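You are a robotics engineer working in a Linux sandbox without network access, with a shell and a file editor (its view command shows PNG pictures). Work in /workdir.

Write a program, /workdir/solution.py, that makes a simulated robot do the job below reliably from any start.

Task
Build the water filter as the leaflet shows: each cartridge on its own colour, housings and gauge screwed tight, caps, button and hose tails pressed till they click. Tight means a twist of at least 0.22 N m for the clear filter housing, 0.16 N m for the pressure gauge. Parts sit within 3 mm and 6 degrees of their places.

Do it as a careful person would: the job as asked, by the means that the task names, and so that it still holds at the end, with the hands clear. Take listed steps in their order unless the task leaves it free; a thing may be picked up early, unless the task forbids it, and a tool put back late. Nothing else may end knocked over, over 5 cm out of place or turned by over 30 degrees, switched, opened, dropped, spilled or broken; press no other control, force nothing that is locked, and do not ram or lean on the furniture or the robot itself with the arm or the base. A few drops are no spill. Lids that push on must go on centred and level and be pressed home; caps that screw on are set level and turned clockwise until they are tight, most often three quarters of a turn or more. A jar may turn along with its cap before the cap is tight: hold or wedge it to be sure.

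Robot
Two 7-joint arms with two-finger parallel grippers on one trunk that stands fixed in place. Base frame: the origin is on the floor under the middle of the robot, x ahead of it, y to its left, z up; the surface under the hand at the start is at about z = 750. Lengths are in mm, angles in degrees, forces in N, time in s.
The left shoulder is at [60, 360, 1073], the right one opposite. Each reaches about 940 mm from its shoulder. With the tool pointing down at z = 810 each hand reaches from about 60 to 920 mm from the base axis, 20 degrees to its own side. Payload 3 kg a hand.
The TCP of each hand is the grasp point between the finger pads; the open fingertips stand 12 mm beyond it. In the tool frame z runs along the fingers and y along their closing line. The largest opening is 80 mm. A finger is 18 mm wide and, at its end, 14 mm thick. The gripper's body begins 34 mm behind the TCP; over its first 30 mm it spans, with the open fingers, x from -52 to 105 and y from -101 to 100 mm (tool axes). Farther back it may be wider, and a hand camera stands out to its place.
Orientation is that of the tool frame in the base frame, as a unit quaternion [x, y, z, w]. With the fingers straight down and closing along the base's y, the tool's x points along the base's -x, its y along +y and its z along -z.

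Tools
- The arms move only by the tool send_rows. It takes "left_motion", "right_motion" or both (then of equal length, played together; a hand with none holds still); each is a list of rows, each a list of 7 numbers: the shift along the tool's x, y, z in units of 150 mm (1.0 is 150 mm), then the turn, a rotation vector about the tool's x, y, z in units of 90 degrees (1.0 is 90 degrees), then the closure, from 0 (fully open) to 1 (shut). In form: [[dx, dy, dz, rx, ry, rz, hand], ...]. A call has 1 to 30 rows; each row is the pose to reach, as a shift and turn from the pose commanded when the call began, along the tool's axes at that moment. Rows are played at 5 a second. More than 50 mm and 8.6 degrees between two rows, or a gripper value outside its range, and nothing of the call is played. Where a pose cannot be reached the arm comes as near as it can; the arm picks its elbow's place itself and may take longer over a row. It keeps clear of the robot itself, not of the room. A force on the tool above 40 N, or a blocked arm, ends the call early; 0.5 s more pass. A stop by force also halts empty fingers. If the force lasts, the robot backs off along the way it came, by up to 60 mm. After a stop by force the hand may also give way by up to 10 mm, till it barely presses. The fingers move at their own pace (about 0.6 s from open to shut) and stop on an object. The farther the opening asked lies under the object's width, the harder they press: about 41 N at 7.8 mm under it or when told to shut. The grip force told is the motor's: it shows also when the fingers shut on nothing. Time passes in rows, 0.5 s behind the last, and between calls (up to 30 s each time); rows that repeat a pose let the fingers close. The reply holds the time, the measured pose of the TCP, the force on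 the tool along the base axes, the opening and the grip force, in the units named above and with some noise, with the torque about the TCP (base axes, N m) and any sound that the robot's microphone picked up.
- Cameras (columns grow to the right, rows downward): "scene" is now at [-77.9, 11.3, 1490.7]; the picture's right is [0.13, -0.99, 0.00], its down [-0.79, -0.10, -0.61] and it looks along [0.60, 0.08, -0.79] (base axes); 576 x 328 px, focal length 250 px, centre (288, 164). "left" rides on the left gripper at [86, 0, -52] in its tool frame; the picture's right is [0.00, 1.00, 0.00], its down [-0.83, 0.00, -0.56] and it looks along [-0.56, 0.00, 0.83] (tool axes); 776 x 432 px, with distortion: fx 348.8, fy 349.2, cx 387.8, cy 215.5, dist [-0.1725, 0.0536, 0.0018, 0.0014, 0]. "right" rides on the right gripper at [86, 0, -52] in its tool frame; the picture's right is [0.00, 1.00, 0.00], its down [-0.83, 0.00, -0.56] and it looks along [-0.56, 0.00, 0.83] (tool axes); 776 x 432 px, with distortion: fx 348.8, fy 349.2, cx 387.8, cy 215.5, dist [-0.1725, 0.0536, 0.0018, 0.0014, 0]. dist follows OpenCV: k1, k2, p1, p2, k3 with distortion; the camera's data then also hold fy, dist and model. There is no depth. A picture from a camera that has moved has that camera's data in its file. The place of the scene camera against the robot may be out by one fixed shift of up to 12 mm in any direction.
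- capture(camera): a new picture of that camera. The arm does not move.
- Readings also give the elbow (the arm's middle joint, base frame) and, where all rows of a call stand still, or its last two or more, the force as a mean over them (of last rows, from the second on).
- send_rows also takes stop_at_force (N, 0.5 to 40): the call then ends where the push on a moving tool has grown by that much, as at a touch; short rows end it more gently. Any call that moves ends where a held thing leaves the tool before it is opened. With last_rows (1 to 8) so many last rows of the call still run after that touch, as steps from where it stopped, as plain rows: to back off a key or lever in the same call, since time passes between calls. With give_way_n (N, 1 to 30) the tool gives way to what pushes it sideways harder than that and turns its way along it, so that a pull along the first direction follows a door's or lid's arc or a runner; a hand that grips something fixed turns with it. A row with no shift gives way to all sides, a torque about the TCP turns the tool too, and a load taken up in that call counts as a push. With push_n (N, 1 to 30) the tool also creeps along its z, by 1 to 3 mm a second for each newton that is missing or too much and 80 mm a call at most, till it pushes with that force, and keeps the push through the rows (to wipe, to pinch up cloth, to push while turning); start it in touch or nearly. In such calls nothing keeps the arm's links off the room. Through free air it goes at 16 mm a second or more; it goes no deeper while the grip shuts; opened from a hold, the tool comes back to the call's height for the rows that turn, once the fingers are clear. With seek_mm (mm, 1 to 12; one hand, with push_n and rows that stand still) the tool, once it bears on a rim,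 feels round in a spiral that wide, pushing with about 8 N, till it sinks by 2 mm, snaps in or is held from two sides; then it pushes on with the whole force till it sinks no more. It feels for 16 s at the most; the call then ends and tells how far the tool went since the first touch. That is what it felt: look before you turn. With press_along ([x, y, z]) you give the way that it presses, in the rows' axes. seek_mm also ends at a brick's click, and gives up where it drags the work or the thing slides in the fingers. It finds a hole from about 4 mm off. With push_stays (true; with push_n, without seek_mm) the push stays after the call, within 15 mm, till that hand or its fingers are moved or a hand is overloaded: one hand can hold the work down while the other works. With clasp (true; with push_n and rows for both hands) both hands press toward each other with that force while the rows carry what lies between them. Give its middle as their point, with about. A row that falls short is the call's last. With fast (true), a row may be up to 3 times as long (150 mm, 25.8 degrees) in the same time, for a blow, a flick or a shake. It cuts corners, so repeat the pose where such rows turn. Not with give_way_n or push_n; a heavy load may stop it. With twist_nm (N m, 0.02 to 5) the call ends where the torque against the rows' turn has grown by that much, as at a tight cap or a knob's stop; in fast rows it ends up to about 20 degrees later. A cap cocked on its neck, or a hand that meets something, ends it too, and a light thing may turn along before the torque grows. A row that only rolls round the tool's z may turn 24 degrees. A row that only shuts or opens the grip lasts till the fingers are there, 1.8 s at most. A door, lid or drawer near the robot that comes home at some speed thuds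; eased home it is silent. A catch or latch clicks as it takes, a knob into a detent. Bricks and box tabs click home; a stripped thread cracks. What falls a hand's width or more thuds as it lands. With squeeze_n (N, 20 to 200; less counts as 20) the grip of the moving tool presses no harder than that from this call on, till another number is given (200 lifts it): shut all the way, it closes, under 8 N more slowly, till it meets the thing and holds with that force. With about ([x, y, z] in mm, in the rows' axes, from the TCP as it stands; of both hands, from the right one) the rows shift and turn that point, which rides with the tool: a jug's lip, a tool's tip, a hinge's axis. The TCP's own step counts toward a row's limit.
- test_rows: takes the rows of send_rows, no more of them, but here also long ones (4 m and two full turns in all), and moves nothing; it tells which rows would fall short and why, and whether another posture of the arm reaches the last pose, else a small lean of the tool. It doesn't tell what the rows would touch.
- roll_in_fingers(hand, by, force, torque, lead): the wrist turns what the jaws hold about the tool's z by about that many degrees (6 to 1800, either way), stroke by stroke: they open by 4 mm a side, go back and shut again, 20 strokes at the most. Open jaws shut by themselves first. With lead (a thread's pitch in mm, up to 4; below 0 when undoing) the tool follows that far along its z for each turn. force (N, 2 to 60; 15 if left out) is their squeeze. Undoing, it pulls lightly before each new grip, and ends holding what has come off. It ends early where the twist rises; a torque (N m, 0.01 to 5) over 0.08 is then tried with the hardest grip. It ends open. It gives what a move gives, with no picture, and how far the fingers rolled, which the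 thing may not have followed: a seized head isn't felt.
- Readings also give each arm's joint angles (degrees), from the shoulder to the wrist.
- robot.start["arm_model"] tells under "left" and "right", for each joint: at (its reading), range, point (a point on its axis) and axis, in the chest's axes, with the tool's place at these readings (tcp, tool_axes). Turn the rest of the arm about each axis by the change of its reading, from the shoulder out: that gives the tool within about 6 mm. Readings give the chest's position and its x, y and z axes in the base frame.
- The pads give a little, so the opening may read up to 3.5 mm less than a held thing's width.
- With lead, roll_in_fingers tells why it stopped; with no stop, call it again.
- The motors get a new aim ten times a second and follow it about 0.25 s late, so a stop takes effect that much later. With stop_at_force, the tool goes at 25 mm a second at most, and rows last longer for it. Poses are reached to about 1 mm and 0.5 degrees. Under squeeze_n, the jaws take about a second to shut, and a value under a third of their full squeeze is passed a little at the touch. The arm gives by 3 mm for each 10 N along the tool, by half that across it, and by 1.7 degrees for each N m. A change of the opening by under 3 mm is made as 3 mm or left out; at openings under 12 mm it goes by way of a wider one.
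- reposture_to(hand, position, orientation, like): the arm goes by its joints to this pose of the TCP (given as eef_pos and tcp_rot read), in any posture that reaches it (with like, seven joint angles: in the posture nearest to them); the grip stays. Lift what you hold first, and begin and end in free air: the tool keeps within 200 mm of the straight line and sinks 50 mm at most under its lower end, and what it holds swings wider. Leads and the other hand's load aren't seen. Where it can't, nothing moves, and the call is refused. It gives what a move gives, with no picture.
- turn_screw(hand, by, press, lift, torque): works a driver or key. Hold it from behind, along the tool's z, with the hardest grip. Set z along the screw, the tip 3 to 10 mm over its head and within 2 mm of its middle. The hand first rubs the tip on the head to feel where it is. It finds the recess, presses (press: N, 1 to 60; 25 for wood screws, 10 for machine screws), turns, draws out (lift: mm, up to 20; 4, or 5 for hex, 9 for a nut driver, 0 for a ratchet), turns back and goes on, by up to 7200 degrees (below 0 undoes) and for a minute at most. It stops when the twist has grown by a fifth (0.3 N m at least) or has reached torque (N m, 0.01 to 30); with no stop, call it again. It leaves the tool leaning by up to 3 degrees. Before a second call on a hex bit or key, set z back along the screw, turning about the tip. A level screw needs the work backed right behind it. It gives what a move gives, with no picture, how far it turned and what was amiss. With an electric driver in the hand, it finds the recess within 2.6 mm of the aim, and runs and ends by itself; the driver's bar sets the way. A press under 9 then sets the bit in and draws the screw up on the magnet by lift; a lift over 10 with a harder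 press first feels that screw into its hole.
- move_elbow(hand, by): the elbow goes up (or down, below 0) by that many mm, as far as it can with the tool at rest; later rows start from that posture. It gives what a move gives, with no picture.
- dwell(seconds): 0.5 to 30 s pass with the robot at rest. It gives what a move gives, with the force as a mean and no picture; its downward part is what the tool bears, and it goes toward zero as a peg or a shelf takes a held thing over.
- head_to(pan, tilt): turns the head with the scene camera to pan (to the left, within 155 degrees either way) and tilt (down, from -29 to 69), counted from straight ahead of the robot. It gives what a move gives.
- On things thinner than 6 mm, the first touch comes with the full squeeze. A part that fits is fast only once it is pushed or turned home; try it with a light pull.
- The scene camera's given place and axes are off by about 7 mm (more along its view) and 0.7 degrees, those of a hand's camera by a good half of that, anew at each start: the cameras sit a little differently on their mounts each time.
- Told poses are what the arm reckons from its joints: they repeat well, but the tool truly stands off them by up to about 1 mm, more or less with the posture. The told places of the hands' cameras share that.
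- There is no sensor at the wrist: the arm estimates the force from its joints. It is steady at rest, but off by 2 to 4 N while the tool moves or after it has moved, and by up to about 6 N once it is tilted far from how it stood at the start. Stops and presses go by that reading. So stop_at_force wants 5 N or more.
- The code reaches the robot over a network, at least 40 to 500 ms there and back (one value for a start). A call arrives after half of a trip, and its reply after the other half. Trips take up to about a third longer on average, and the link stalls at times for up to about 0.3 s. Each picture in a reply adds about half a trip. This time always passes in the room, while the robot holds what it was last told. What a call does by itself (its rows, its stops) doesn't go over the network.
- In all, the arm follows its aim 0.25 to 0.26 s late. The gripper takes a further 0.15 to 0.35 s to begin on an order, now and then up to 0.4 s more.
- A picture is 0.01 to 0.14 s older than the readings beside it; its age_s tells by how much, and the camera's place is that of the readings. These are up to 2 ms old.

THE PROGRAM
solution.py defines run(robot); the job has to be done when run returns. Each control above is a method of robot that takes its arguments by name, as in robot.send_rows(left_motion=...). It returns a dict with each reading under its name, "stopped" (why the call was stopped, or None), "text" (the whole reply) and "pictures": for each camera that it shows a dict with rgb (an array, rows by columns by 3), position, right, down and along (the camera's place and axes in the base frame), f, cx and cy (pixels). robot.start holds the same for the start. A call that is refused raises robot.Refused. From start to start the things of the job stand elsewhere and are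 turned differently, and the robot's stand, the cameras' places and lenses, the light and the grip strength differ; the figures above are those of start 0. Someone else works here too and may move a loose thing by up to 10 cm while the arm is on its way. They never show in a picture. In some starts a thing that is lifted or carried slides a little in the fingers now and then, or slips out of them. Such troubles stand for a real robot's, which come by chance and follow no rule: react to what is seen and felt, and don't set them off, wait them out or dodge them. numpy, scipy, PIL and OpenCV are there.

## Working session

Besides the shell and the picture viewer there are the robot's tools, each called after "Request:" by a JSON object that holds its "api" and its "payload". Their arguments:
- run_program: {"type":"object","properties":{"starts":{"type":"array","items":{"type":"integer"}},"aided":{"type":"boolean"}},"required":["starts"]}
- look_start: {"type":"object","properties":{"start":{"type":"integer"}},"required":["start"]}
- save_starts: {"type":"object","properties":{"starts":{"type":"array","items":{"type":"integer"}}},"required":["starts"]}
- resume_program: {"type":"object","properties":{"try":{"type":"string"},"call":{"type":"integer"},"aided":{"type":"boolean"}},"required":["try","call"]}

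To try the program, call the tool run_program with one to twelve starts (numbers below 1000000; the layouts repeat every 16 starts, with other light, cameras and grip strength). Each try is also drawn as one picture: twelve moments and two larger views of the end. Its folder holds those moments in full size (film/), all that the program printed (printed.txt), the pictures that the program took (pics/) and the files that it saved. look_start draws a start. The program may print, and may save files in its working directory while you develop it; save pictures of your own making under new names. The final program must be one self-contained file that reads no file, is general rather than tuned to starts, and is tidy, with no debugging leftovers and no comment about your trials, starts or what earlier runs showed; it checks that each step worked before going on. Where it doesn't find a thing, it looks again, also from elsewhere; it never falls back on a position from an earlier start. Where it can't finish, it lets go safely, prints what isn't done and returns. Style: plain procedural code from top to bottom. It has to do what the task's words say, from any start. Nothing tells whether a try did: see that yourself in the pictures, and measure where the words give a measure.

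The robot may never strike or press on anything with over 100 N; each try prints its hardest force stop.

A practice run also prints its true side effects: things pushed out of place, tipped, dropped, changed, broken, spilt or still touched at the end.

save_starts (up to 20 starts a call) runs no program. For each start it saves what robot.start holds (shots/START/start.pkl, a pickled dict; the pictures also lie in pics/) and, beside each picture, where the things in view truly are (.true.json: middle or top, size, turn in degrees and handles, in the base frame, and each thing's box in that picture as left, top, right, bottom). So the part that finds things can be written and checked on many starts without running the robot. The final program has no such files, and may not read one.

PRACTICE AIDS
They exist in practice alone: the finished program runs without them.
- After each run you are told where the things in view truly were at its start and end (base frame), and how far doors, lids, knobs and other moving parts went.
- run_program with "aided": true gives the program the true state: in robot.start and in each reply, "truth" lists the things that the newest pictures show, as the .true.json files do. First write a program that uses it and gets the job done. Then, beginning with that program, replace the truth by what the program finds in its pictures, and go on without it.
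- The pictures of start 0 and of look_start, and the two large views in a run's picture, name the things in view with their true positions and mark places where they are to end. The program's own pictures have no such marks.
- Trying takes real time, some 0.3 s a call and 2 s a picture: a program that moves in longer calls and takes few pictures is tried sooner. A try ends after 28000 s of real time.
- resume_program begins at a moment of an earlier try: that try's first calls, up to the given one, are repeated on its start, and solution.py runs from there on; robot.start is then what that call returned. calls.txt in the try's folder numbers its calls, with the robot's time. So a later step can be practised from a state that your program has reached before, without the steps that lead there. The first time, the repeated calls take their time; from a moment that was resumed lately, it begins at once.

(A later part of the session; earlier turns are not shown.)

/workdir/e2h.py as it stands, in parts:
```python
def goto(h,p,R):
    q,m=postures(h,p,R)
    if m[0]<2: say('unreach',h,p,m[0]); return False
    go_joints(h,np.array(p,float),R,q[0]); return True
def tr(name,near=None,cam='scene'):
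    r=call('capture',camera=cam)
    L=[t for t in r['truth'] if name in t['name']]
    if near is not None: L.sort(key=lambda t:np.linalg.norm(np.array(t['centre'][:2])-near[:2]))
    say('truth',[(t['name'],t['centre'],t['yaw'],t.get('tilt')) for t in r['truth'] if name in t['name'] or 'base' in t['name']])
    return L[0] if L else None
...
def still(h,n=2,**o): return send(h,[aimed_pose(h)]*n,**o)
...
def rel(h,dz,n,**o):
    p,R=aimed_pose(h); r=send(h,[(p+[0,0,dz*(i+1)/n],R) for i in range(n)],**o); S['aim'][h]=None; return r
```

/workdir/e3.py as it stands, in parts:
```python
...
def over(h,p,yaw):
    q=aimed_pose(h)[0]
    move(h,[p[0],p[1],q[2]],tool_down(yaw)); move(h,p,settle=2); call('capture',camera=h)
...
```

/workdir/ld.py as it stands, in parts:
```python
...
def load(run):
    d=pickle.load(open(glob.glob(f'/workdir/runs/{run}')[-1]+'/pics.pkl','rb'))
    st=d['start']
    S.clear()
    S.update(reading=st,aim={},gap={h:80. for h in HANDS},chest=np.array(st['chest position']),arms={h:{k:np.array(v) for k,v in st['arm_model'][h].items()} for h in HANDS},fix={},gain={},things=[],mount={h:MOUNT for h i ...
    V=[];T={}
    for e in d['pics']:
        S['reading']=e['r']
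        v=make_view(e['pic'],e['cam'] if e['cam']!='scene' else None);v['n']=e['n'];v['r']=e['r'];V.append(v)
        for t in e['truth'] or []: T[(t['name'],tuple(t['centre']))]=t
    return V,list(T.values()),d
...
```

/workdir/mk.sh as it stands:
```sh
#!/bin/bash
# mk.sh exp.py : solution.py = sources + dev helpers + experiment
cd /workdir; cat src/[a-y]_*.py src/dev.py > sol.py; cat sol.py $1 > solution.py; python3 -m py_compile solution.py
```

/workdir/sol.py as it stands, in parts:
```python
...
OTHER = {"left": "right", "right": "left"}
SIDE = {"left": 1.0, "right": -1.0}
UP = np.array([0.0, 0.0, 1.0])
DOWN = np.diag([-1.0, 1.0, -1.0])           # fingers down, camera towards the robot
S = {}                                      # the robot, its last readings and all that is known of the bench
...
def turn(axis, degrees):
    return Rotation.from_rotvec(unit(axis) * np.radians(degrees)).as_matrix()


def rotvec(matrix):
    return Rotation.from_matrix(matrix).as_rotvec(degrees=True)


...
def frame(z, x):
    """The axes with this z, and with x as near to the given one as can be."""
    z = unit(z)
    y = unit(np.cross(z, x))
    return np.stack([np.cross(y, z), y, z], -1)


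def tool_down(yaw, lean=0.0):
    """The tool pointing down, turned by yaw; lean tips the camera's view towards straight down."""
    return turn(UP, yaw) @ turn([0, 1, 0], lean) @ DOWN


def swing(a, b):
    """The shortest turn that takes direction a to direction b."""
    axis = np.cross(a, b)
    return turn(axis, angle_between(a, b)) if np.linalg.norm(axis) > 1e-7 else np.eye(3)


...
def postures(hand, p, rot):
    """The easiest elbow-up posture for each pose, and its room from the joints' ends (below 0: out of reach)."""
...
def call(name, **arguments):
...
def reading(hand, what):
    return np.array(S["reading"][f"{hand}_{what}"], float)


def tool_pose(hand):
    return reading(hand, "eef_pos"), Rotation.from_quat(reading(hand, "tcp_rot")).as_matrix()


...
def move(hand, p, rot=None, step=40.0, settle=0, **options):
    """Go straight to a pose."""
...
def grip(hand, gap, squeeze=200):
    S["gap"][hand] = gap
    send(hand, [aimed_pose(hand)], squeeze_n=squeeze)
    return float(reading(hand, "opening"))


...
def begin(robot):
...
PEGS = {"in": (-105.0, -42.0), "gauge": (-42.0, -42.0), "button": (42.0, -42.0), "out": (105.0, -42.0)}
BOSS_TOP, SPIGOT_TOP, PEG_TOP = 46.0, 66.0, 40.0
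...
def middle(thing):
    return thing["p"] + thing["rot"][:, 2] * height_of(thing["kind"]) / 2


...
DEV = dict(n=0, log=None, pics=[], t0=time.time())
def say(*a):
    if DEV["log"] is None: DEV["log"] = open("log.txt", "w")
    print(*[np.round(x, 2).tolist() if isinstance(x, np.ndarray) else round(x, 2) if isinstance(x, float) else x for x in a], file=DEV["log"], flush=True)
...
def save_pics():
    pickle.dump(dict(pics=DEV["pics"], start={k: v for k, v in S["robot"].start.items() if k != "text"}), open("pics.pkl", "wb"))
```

View /workdir/v/a.png

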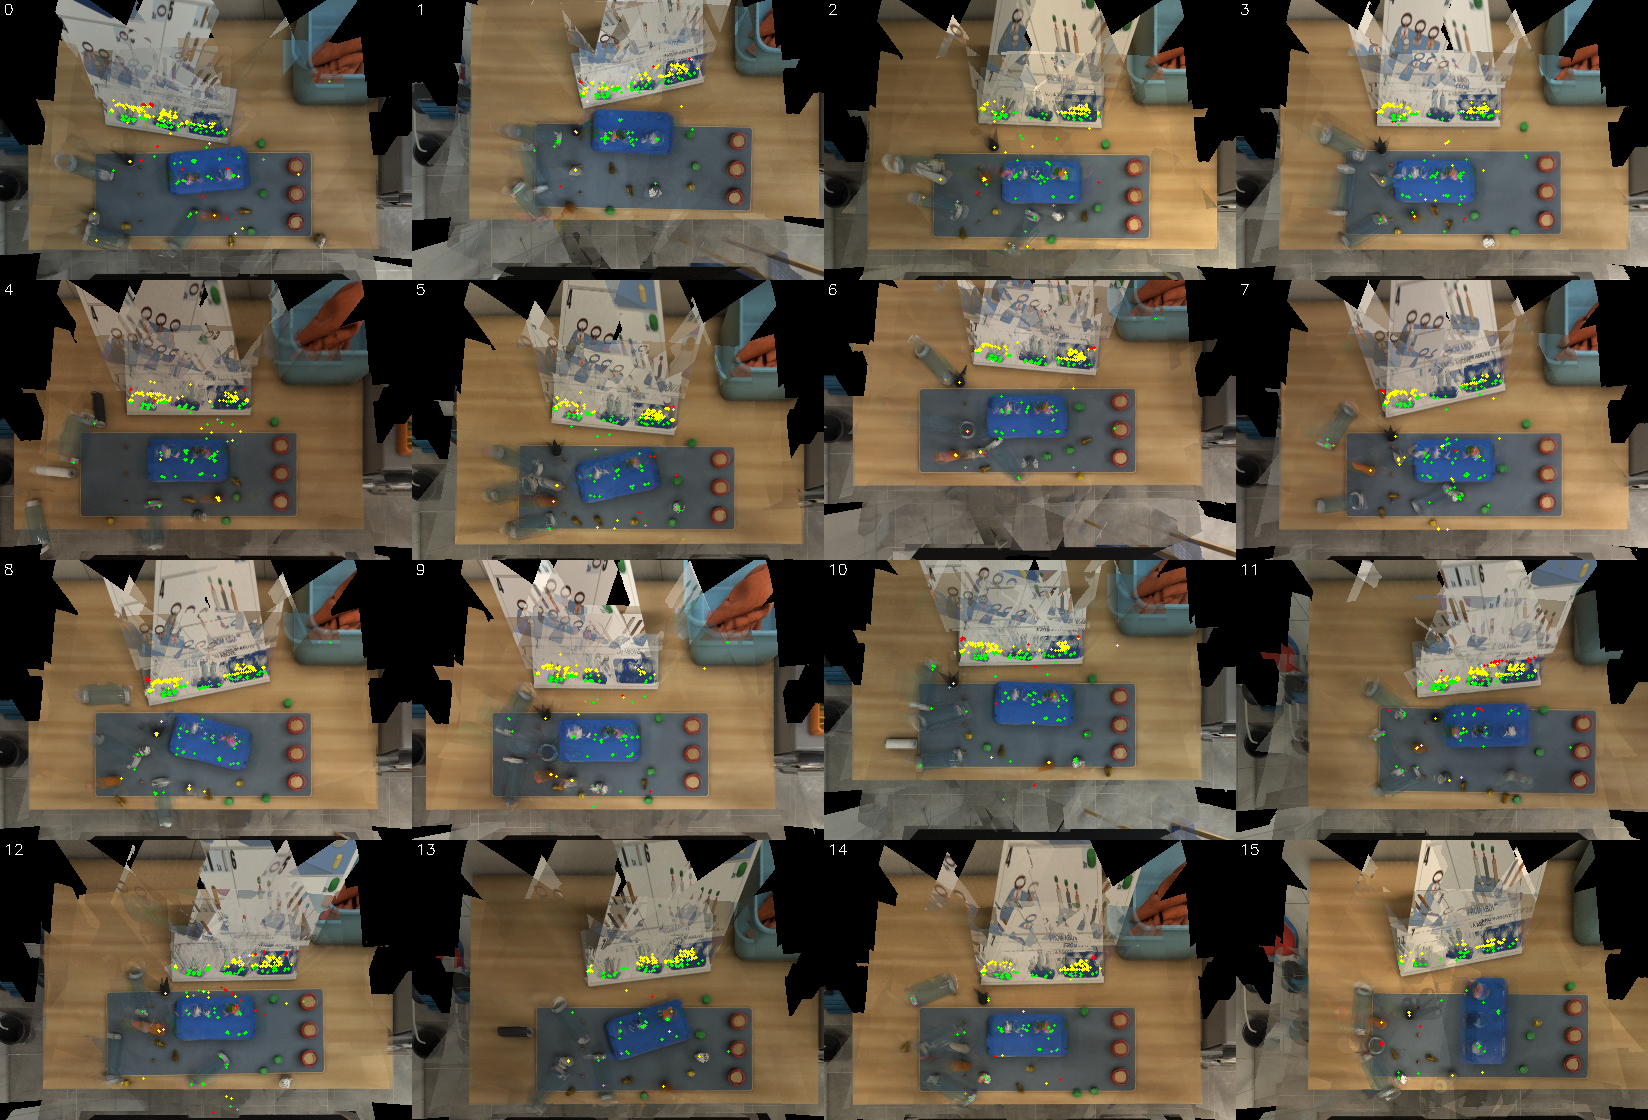

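```bash
cd /workdir; cat > e4.py <<'EOF'
exec(open('/workdir/e2h.py').read())
def hand_over(g,th,s_give,s_take,gap,tgap,zmin):
    t=OTHER[g]; a=th['rot'][:,2]; p=th['p']+a*s_give; p[2]=max(p[2],zmin)
    R=frame(-UP,-a); S['gap'][g]=gap
    goto(t,[300,520*SIDE[t],1120],DOWN)
    goto(g,p+[0,0,200],R); move(g,p+[0,0,70]); call('capture',camera=g); move(g,p+[0,0,20]); move(g,p,step=10,settle=1)
    grip(g,0); loc=(R.T@(th['p']-p),R.T@th['rot']); move(g,p+[0,0,20],step=10); call('capture',camera=g); move(g,[p[0],p[1],1000])
    H=np.array([420,0,1000.]); Rg=frame([0.3,-SIDE[g],0],-UP); Rg=swing(Rg@loc[1][:,2],UP)@Rg
    q,m=postures(g,H,Rg); say('giver',q[0],m[0])
    move(g,H,Rg); say('at',tool_pose(g)[0],rotvec(tool_pose(g)[1]@Rg.T),reading(g,'joint angles'))
    foot=H+Rg@loc[0]; pt=foot+UP*s_take; Rt=frame(-UP,Rg[:,2]); S['gap'][t]=tgap
    goto(t,pt+[0,0,90],Rt); move(t,pt+[0,0,70]); call('capture',camera=t); call('capture',camera='scene')
    move(t,pt,step=12,settle=1,stop_at_force=8); say('want',pt,'got',tool_pose(t)[0],tool_pose(g)[0]); call('capture',camera=t)
    grip(t,0); say(reading(g,'force')); call('capture',camera=t)
    grip(g,gap); move(g,H-Rg[:,2]*120); call('capture',camera=t)
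    goto(g,[300,520*SIDE[g],1120],DOWN)
    return t
def run(robot):
    begin(robot); DEV['tq']=0; k=int(os.getcwd().split('start')[-1])
    things=pickle.load(open('/workdir/v/things_006_start57.pkl','rb'))[0]
    near=lambda kind,xy:min((t for t in things if t['kind']==kind),key=lambda t:np.linalg.norm(middle(t)[:2]-xy))
    b=near('base',[0,0]); at=lambda xy,z: np.r_[b['p'][:2],757]+turn(UP,-90)@[xy[0],xy[1],z]
    if k==9:
        th=near('tail',[388,-40]); th['p'][2]+=2
        h=hand_over('right',th,8,32,36,30,771.5)
        p=at(PEGS['out'],PEG_TOP+32+4); move(h,[p[0],p[1],950],tool_down(0)); move(h,p,settle=1); call('capture',camera=h)
        rel(h,-16,8,stop_at_force=6); call('capture',camera=h)
        for f in (8,14,22): still(h,5,push_n=f)
        rel(h,6,2); grip(h,30); rel(h,60,3); tr('tail',p,cam=h)
    else:
        th=near('housing',[401,400])
        h=hand_over('left',th,80,146,76,64,771.5)
        move(h,[480,-80,1000],tool_down(0)); call('capture',camera=h); move(h,[480,-80,915]); rel(h,-16,8,stop_at_force=6); grip(h,60); rel(h,60,3); tr('housing',[480,-80],cam=h)
    save_pics(); call('head_to',pan=150,tilt=-20)
EOF
./mk.sh e4.py
```

```text
(no output)
```

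Request:
{"api": "run_program", "payload": {"starts": [9,25], "aided": true}}

```text
start 9: the program ran to its end; ended at 52 s after 36 calls; force stops 0; side effects: none; picture: runs/016_start9/film.png
truly, at the start (base frame, mm): blue filter base middle [530.0, 110.0, 790.0], turned -90.0 degrees; red sealing ring middle [398.0, -200.0, 772.0], turned -90.0 degrees; white sediment cartridge middle [398.0, 203.0, 810.0], turned -95.0 degrees; red sealing ring middle [490.0, -200.0, 772.0], turned -90.0 degrees; black carbon cartridge middle [616.0, 292.0, 810.0], turned 164.0 degrees; red sealing ring middle [582.0, -200.0, 772.0], turned -90.0 degrees; orange resin cartridge middle [422.0, 277.0, 810.0], turned -17.0 degrees; brass hose tail middle [377.0, 252.0, 766.0], turned -57.0 degrees; brass hose tail middle [388.0, -40.0, 766.0], turned -135.0 degrees; yellow air vent button middle [352.0, 175.0, 766.0], turned -31.0 degrees; pressure gauge middle [377.0, 111.0, 772.0], turned -34.0 degrees; green end cap middle [335.0, -53.0, 761.0], turned -160.0 degrees; green end cap middle [432.0, -62.0, 764.0], turned -78.0 degrees; green end cap middle [609.0, -89.0, 764.0], turned 135.0 degrees; clear filter housing middle [401.0, 400.0, 785.0], turned 79.0 degrees; clear filter housing middle [495.0, 288.0, 833.0], turned 86.0 degrees
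truly, at the end (base frame, mm): blue filter base middle [530.0, 110.0, 790.0], turned -90.0 degrees; red sealing ring middle [398.0, -200.0, 772.0], turned -90.0 degrees; white sediment cartridge middle [398.0, 203.0, 810.0], turned -95.0 degrees; red sealing ring middle [490.0, -200.0, 772.0], turned -90.0 degrees; black carbon cartridge middle [616.0, 292.0, 810.0], turned 164.0 degrees; red sealing ring middle [582.0, -200.0, 772.0], turned -90.0 degrees; brass hose tail middle [495.0, 10.0, 808.0], turned -8.0 degrees; pressure gauge middle [377.0, 111.0, 772.0], turned -34.0 degrees; green end cap middle [335.0, -53.0, 761.0], turned -160.0 degrees; green end cap middle [432.0, -62.0, 764.0], turned -78.0 degrees; green end cap middle [609.0, -89.0, 764.0], turned 135.0 degrees; clear filter housing middle [495.0, 288.0, 833.0], turned 86.0 degrees; clear filter housing middle [620.0, 390.0, 784.0], turned 63.0 degrees; filter parts board middle [490.0, 110.0, 761.0], turned -90.0 degrees; water filter leaflet middle [812.0, 124.0, 883.0], turned -90.0 degrees; clothes peg jaw middle [550.0, -579.0, 860.0], turned to -0.0 degrees (shut 0.0, open 18.0)
truly, parts that move: clothes peg jaw turns from 0 (shut) to 18 (open) degrees: -0 at the start, -0 to -0 on the way, -0 at the end

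start 25: the program ran to its end; ended at 63 s after 31 calls; force stops 0; side effects: none; picture: runs/016_start25/film.png
truly, at the start (base frame, mm): blue filter base middle [530.0, 110.0, 790.0], turned -90.0 degrees; red sealing ring middle [398.0, -200.0, 772.0], turned -90.0 degrees; white sediment cartridge middle [398.0, 203.0, 810.0], turned -95.0 degrees; red sealing ring middle [490.0, -200.0, 772.0], turned -90.0 degrees; black carbon cartridge middle [616.0, 292.0, 810.0], turned 164.0 degrees; red sealing ring middle [582.0, -200.0, 772.0], turned -90.0 degrees; orange resin cartridge middle [422.0, 277.0, 810.0], turned -17.0 degrees; brass hose tail middle [377.0, 252.0, 766.0], turned -57.0 degrees; brass hose tail middle [388.0, -40.0, 766.0], turned -135.0 degrees; yellow air vent button middle [352.0, 175.0, 766.0], turned -31.0 degrees; pressure gauge middle [377.0, 111.0, 772.0], turned -34.0 degrees; green end cap middle [335.0, -53.0, 761.0], turned -160.0 degrees; green end cap middle [432.0, -62.0, 764.0], turned -78.0 degrees; green end cap middle [609.0, -89.0, 764.0], turned 135.0 degrees; clear filter housing middle [401.0, 400.0, 785.0], turned 79.0 degrees; clear filter housing middle [495.0, 288.0, 833.0], turned 86.0 degrees
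truly, at the end (base frame, mm): blue filter base middle [530.0, 110.0, 790.0], turned -90.0 degrees; red sealing ring middle [398.0, -200.0, 772.0], turned -90.0 degrees; white sediment cartridge middle [398.0, 203.0, 810.0], turned -95.0 degrees; red sealing ring middle [490.0, -200.0, 772.0], turned -90.0 degrees; black carbon cartridge middle [616.0, 292.0, 810.0], turned 164.0 degrees; red sealing ring middle [582.0, -200.0, 772.0], turned -90.0 degrees; orange resin cartridge middle [422.0, 277.0, 810.0], turned -17.0 degrees; brass hose tail middle [377.0, 252.0, 766.0], turned -57.0 degrees; brass hose tail middle [388.0, -40.0, 766.0], turned -135.0 degrees; pressure gauge middle [377.0, 111.0, 772.0], turned -34.0 degrees; green end cap middle [432.0, -62.0, 764.0], turned -78.0 degrees; green end cap middle [609.0, -89.0, 764.0], turned 135.0 degrees; clear filter housing middle [477.0, -79.0, 833.0], turned 11.0 degrees; clear filter housing middle [495.0, 288.0, 833.0], turned 86.0 degrees; clear filter housing middle [620.0, 390.0, 784.0], turned 63.0 degrees; filter parts board middle [490.0, 110.0, 761.0], turned -90.0 degrees
```

```bash
cd /workdir; cut -c1-250 runs/016_start9/log.txt; cut -c1-250 runs/016_start25/log.txt
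```

```text
#1 repost t=1.9 rt=1  L [299.7, 520.1, 1120.1] F[1.0, -0.2, 0.3] o80.1/0.1 q7=-32.9 
#2 repost t=6.4 rt=3  R [398.5, -39.9, 971.2] F[0.4, 0.4, -0.3] o80.1/0.1 q7=-134.5 
#3 send_r t=7.8 rt=5  R [398.5, -39.9, 841.3] F[0.3, 0.8, 0.0] o35.8/0.0 q7=-133.5 
#4 capture right
#5 send_r t=8.8 rt=7  R [399.3, -40.1, 791.6] F[-0.3, -0.7, -0.6] o35.8/0.1 q7=-133.8 
#6 send_r t=10.2 rt=7  R [398.7, -40.2, 771.2] F[0.2, 0.3, -0.5] o35.8/0.1 q7=-133.4 
#7 send_r t=11.3 rt=8 {'squeeze_n': 200} R [398.8, -40.2, 771.2] F[0.3, 0.4, -0.5] o17.1/29.0 q7=-133.4 
#8 send_r t=12.5 rt=10  R [398.2, -39.9, 791.3] F[0.5, -0.3, -0.2] o17.1/28.5 q7=-133.3 
#9 capture right
#10 send_r t=14.4 rt=13  R [398.4, -40.7, 999.6] F[-0.1, 1.0, -1.7] o17.1/29.0 q7=-135.0 
giver [34.16, 1.29, -3.46, 154.9, 136.1, 76.74, -163.64] 19.1
#11 send_r t=18.4 rt=16  R [420.3, 0.1, 1000.0] F[0.3, -0.2, -0.7] o17.1/29.1 q7=-163.7 
at [420.3, 0.1, 1000.0] [0.05, -0.15, 0.06] [40.3, 1.4, -9.6, 154.8, 136.1, 76.9, -163.7]
#12 repost t=21.4 rt=19  L [421.1, 4.3, 1113.8] F[2.6, -0.3, 1.3] o80.1/0.1 q7=-62.2 
#13 send_r t=22.6 rt=20  L [421.2, 4.2, 1094.0] F[1.4, 1.1, 0.7] o29.7/0.0 q7=-62.2 
#14 capture left
#15 capture scene
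#16 send_r t=26.4 rt=25 {'stop_at_force': 8} L [421.3, 4.1, 1024.4] F[-0.3, 1.3, 1.6] o29.7/0.1 q7=-62.0 
want [421.33, 4.45, 1024.34] got [421.3, 4.1, 1024.4] [419.9, -0.3, 1000.0]
#17 capture left
#18 send_r t=28.1 rt=28 {'squeeze_n': 200} L [421.2, 4.1, 1024.4] F[-0.3, 1.5, 1.6] o9.8/28.8 q7=-62.0 
[-0.1, -0.2, 0.6]
#19 capture left
#20 send_r t=29.4 rt=31 {'squeeze_n': 200} R [420.0, -0.3, 1000.0] F[-0.6, 0.0, 1.0] o36.1/0.1 q7=-163.5 
#21 send_r t=30.7 rt=32  R [385.4, -114.4, 991.2] F[1.2, -1.9, -0.1] o36.1/0.1 q7=-164.5 
#22 capture left
#23 repost t=34.7 rt=37  R [300.1, -520.2, 1119.8] F[1.5, -0.4, -0.4] o36.1/0.1 q7=-33.0 
#24 send_r t=38.1 rt=40  L [487.8, 5.2, 949.8] F[1.4, 0.0, 1.5] o9.8/28.9 q7=39.7 
#25 send_r t=39.5 rt=41  L [488.0, 5.8, 833.1] F[2.3, -0.4, 0.9] o9.8/28.7 q7=38.2 
#26 capture left
#27 send_r t=41.0 rt=44 {'stop_at_force': 6} L [488.5, 5.8, 829.6] F[1.1, -0.3, 0.8] o9.8/28.9 q7=38.1 STOP stopped in row 4 (left hand): F changed by as much as was asked; cp now lies on the row's line, as far along as the tool got
#28 capture left
#29 send_r t=42.6 rt=48 {'push_n': 8} L [488.6, 5.7, 829.6] F[-0.5, 1.8, 7.5] o9.8/28.5 q7=38.1 
#30 send_r t=44.2 rt=50 {'push_n': 14} L [489.6, 5.5, 829.5] F[-0.3, 4.7, 15.4] o9.8/29.2 q7=38.1 
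#31 send_r t=45.8 rt=53 {'push_n': 22} L [490.1, 5.6, 829.3] F[0.2, 5.1, 21.0] o9.8/28.8 q7=38.0 
#32 send_r t=46.8 rt=54  L [489.9, 5.5, 829.3] F[3.5, 1.3, 8.0] o9.8/28.6 q7=38.2 
#33 send_r t=48.5 rt=57 {'squeeze_n': 200} L [489.6, 5.6, 829.3] F[-0.4, 1.3, 1.0] o29.7/0.0 q7=38.2 
#34 send_r t=49.7 rt=58  L [488.2, 5.7, 885.1] F[1.7, -1.4, 1.2] o29.7/0.0 q7=38.8 
#35 capture left
truth [('blue filter base', [530.0, 110.0, 790.0], -90.0, 0), ('brass hose tail', [495.0, 10.0, 808.0], -8.0, 39)]
#36 head_t t=52.4 rt=60 {'pan': 150, 'tilt': -20} 
#1 repost t=2.8 rt=2  R [299.7, -520.0, 1120.2] F[0.8, -0.5, -1.7] o80.0/0.1 q7=-32.9 
#2 repost t=8.4 rt=5  L [396.9, 400.7, 985.6] F[-0.6, 0.7, -3.1] o80.0/0.1 q7=-186.7 
#3 send_r t=10.3 rt=6  L [397.0, 400.6, 855.9] F[0.4, -0.2, -0.8] o76.0/0.1 q7=-190.8 
#4 capture left
#5 send_r t=12.5 rt=8  L [396.9, 401.1, 805.6] F[-1.6, 0.2, -0.6] o76.0/0.1 q7=-208.8 
#6 send_r t=14.2 rt=9  L [396.6, 400.9, 786.0] F[-1.0, 0.6, -2.5] o76.0/0.0 q7=-209.8 
#7 send_r t=16.3 rt=12 {'squeeze_n': 200} L [396.6, 400.9, 786.1] F[-0.9, 0.9, -2.6] o53.0/38.7 q7=-209.9 
#8 send_r t=17.9 rt=14  L [396.5, 400.9, 806.2] F[-1.5, 1.0, -3.3] o53.0/38.8 q7=-202.3 
#9 capture left
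#10 send_r t=20.8 rt=18  L [396.7, 401.3, 1000.2] F[0.5, 3.4, -1.3] o53.0/39.0 q7=-192.3 
giver [34.93, -0.27, -3.52, 154.63, 135.57, 72.47, -162.38] 19.37
#11 send_r t=25.4 rt=22  L [419.5, -0.0, 999.7] F[-0.5, 2.1, -7.5] o53.0/39.2 q7=-162.5 
at [419.5, -0.0, 999.7] [-0.04, -0.04, 0.21] [34.6, -0.3, -3.1, 154.7, 135.8, 72.5, -162.5]
#12 repost t=28.8 rt=25  R [419.5, 0.2, 1155.8] F[1.4, -1.1, 0.0] o80.0/0.1 q7=-61.9 
#13 send_r t=30.4 rt=27  R [419.8, 0.2, 1136.0] F[1.1, -1.1, 0.2] o63.9/0.0 q7=-62.0 
#14 capture right
#15 capture scene
#16 send_r t=35.7 rt=33 {'stop_at_force': 8} R [420.4, 0.1, 1066.3] F[2.0, -1.0, 0.4] o63.9/0.0 q7=-62.0 
want [420.0, 0.0, 1066.0] got [420.4, 0.1, 1066.3] [419.5, -0.0, 999.8]
#17 capture right
#18 send_r t=38.4 rt=36 {'squeeze_n': 200} R [420.0, 0.1, 1066.4] F[1.7, -1.3, 0.6] o36.9/38.7 q7=-62.0 
[0.1, 1.5, -8.2]
#19 capture right
#20 send_r t=40.8 rt=40 {'squeeze_n': 200} L [419.6, 0.1, 999.8] F[-0.3, 1.2, -7.1] o76.0/0.1 q7=-162.5 
#21 send_r t=42.3 rt=41  L [385.6, 114.8, 997.1] F[-1.3, 1.5, -5.9] o76.0/0.1 q7=-161.3 
#22 capture right
#23 repost t=47.2 rt=46  L [299.6, 519.9, 1120.3] F[-0.3, 0.5, -3.8] o76.0/0.1 q7=-33.0 
#24 send_r t=51.1 rt=49  R [480.1, -80.5, 999.9] F[-0.3, 0.0, 0.1] o36.9/38.7 q7=33.5 
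#25 capture right
#26 send_r t=53.3 rt=52  R [479.6, -80.2, 914.5] F[2.2, -0.2, -0.3] o36.9/39.0 q7=33.8 
#27 send_r t=55.9 rt=55 {'stop_at_force': 6} R [479.8, -79.9, 905.2] F[1.6, -0.9, -0.8] o36.9/38.7 q7=33.9 STOP stopped in row 8 (right hand): F changed by as much as was asked; cp now lies on the row's line, as far along as the tool got
#28 send_r t=57.4 rt=57 {'squeeze_n': 200} R [479.8, -79.8, 905.2] F[1.7, -0.7, -1.0] o59.8/0.1 q7=33.9 
#29 send_r t=59.0 rt=58  R [479.6, -80.1, 964.9] F[1.2, -0.4, -1.6] o59.8/0.1 q7=33.7 
#30 capture right
truth [('blue filter base', [530.0, 110.0, 790.0], -90.0, 0), ('clear filter housing', [477.0, -79.0, 833.0], 11.0, 0), ('clear filter housing', [495.0, 288.0, 833.0], 86.0, 0)]
#31 head_t t=62.8 rt=61 {'pan': 150, 'tilt': -20} 
```

```bash
cd /workdir
cat > pm.py <<'EOF'
# pm.py run cols scale n... : montage of the pictures of these calls (rotated 180 for hand cameras)
import sys,pickle,cv2,numpy as np,glob
ims=[];cols,sc=int(sys.argv[1]),float(sys.argv[2])
for a in sys.argv[3:]:
    if 'start' in a: d={e['n']:e for e in pickle.load(open(glob.glob(f'/workdir/runs/{a}')[-1]+'/pics.pkl','rb'))['pics']};continue
    e=d[int(a)];im=e['pic']['rgb'][...,::-1];im=cv2.resize(im,(int(776*sc),int(432*sc)),interpolation=cv2.INTER_AREA)
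    im=(255*(im/255.)**.8).astype('u1');cv2.putText(im,f"{a} {e['cam']}",(3,14),0,.5,(0,255,255));ims.append(im)
while len(ims)%cols: ims.append(0*ims[0])
cv2.imwrite('/workdir/v/a.png',np.vstack([np.hstack(ims[i:i+cols]) for i in range(0,len(ims),cols)]))
EOF
python3 pm.py 3 0.68 016_start9 4 9 14 17 22 26 016_start25 4 9 14 17 22 25
```

```text
(no output)
```

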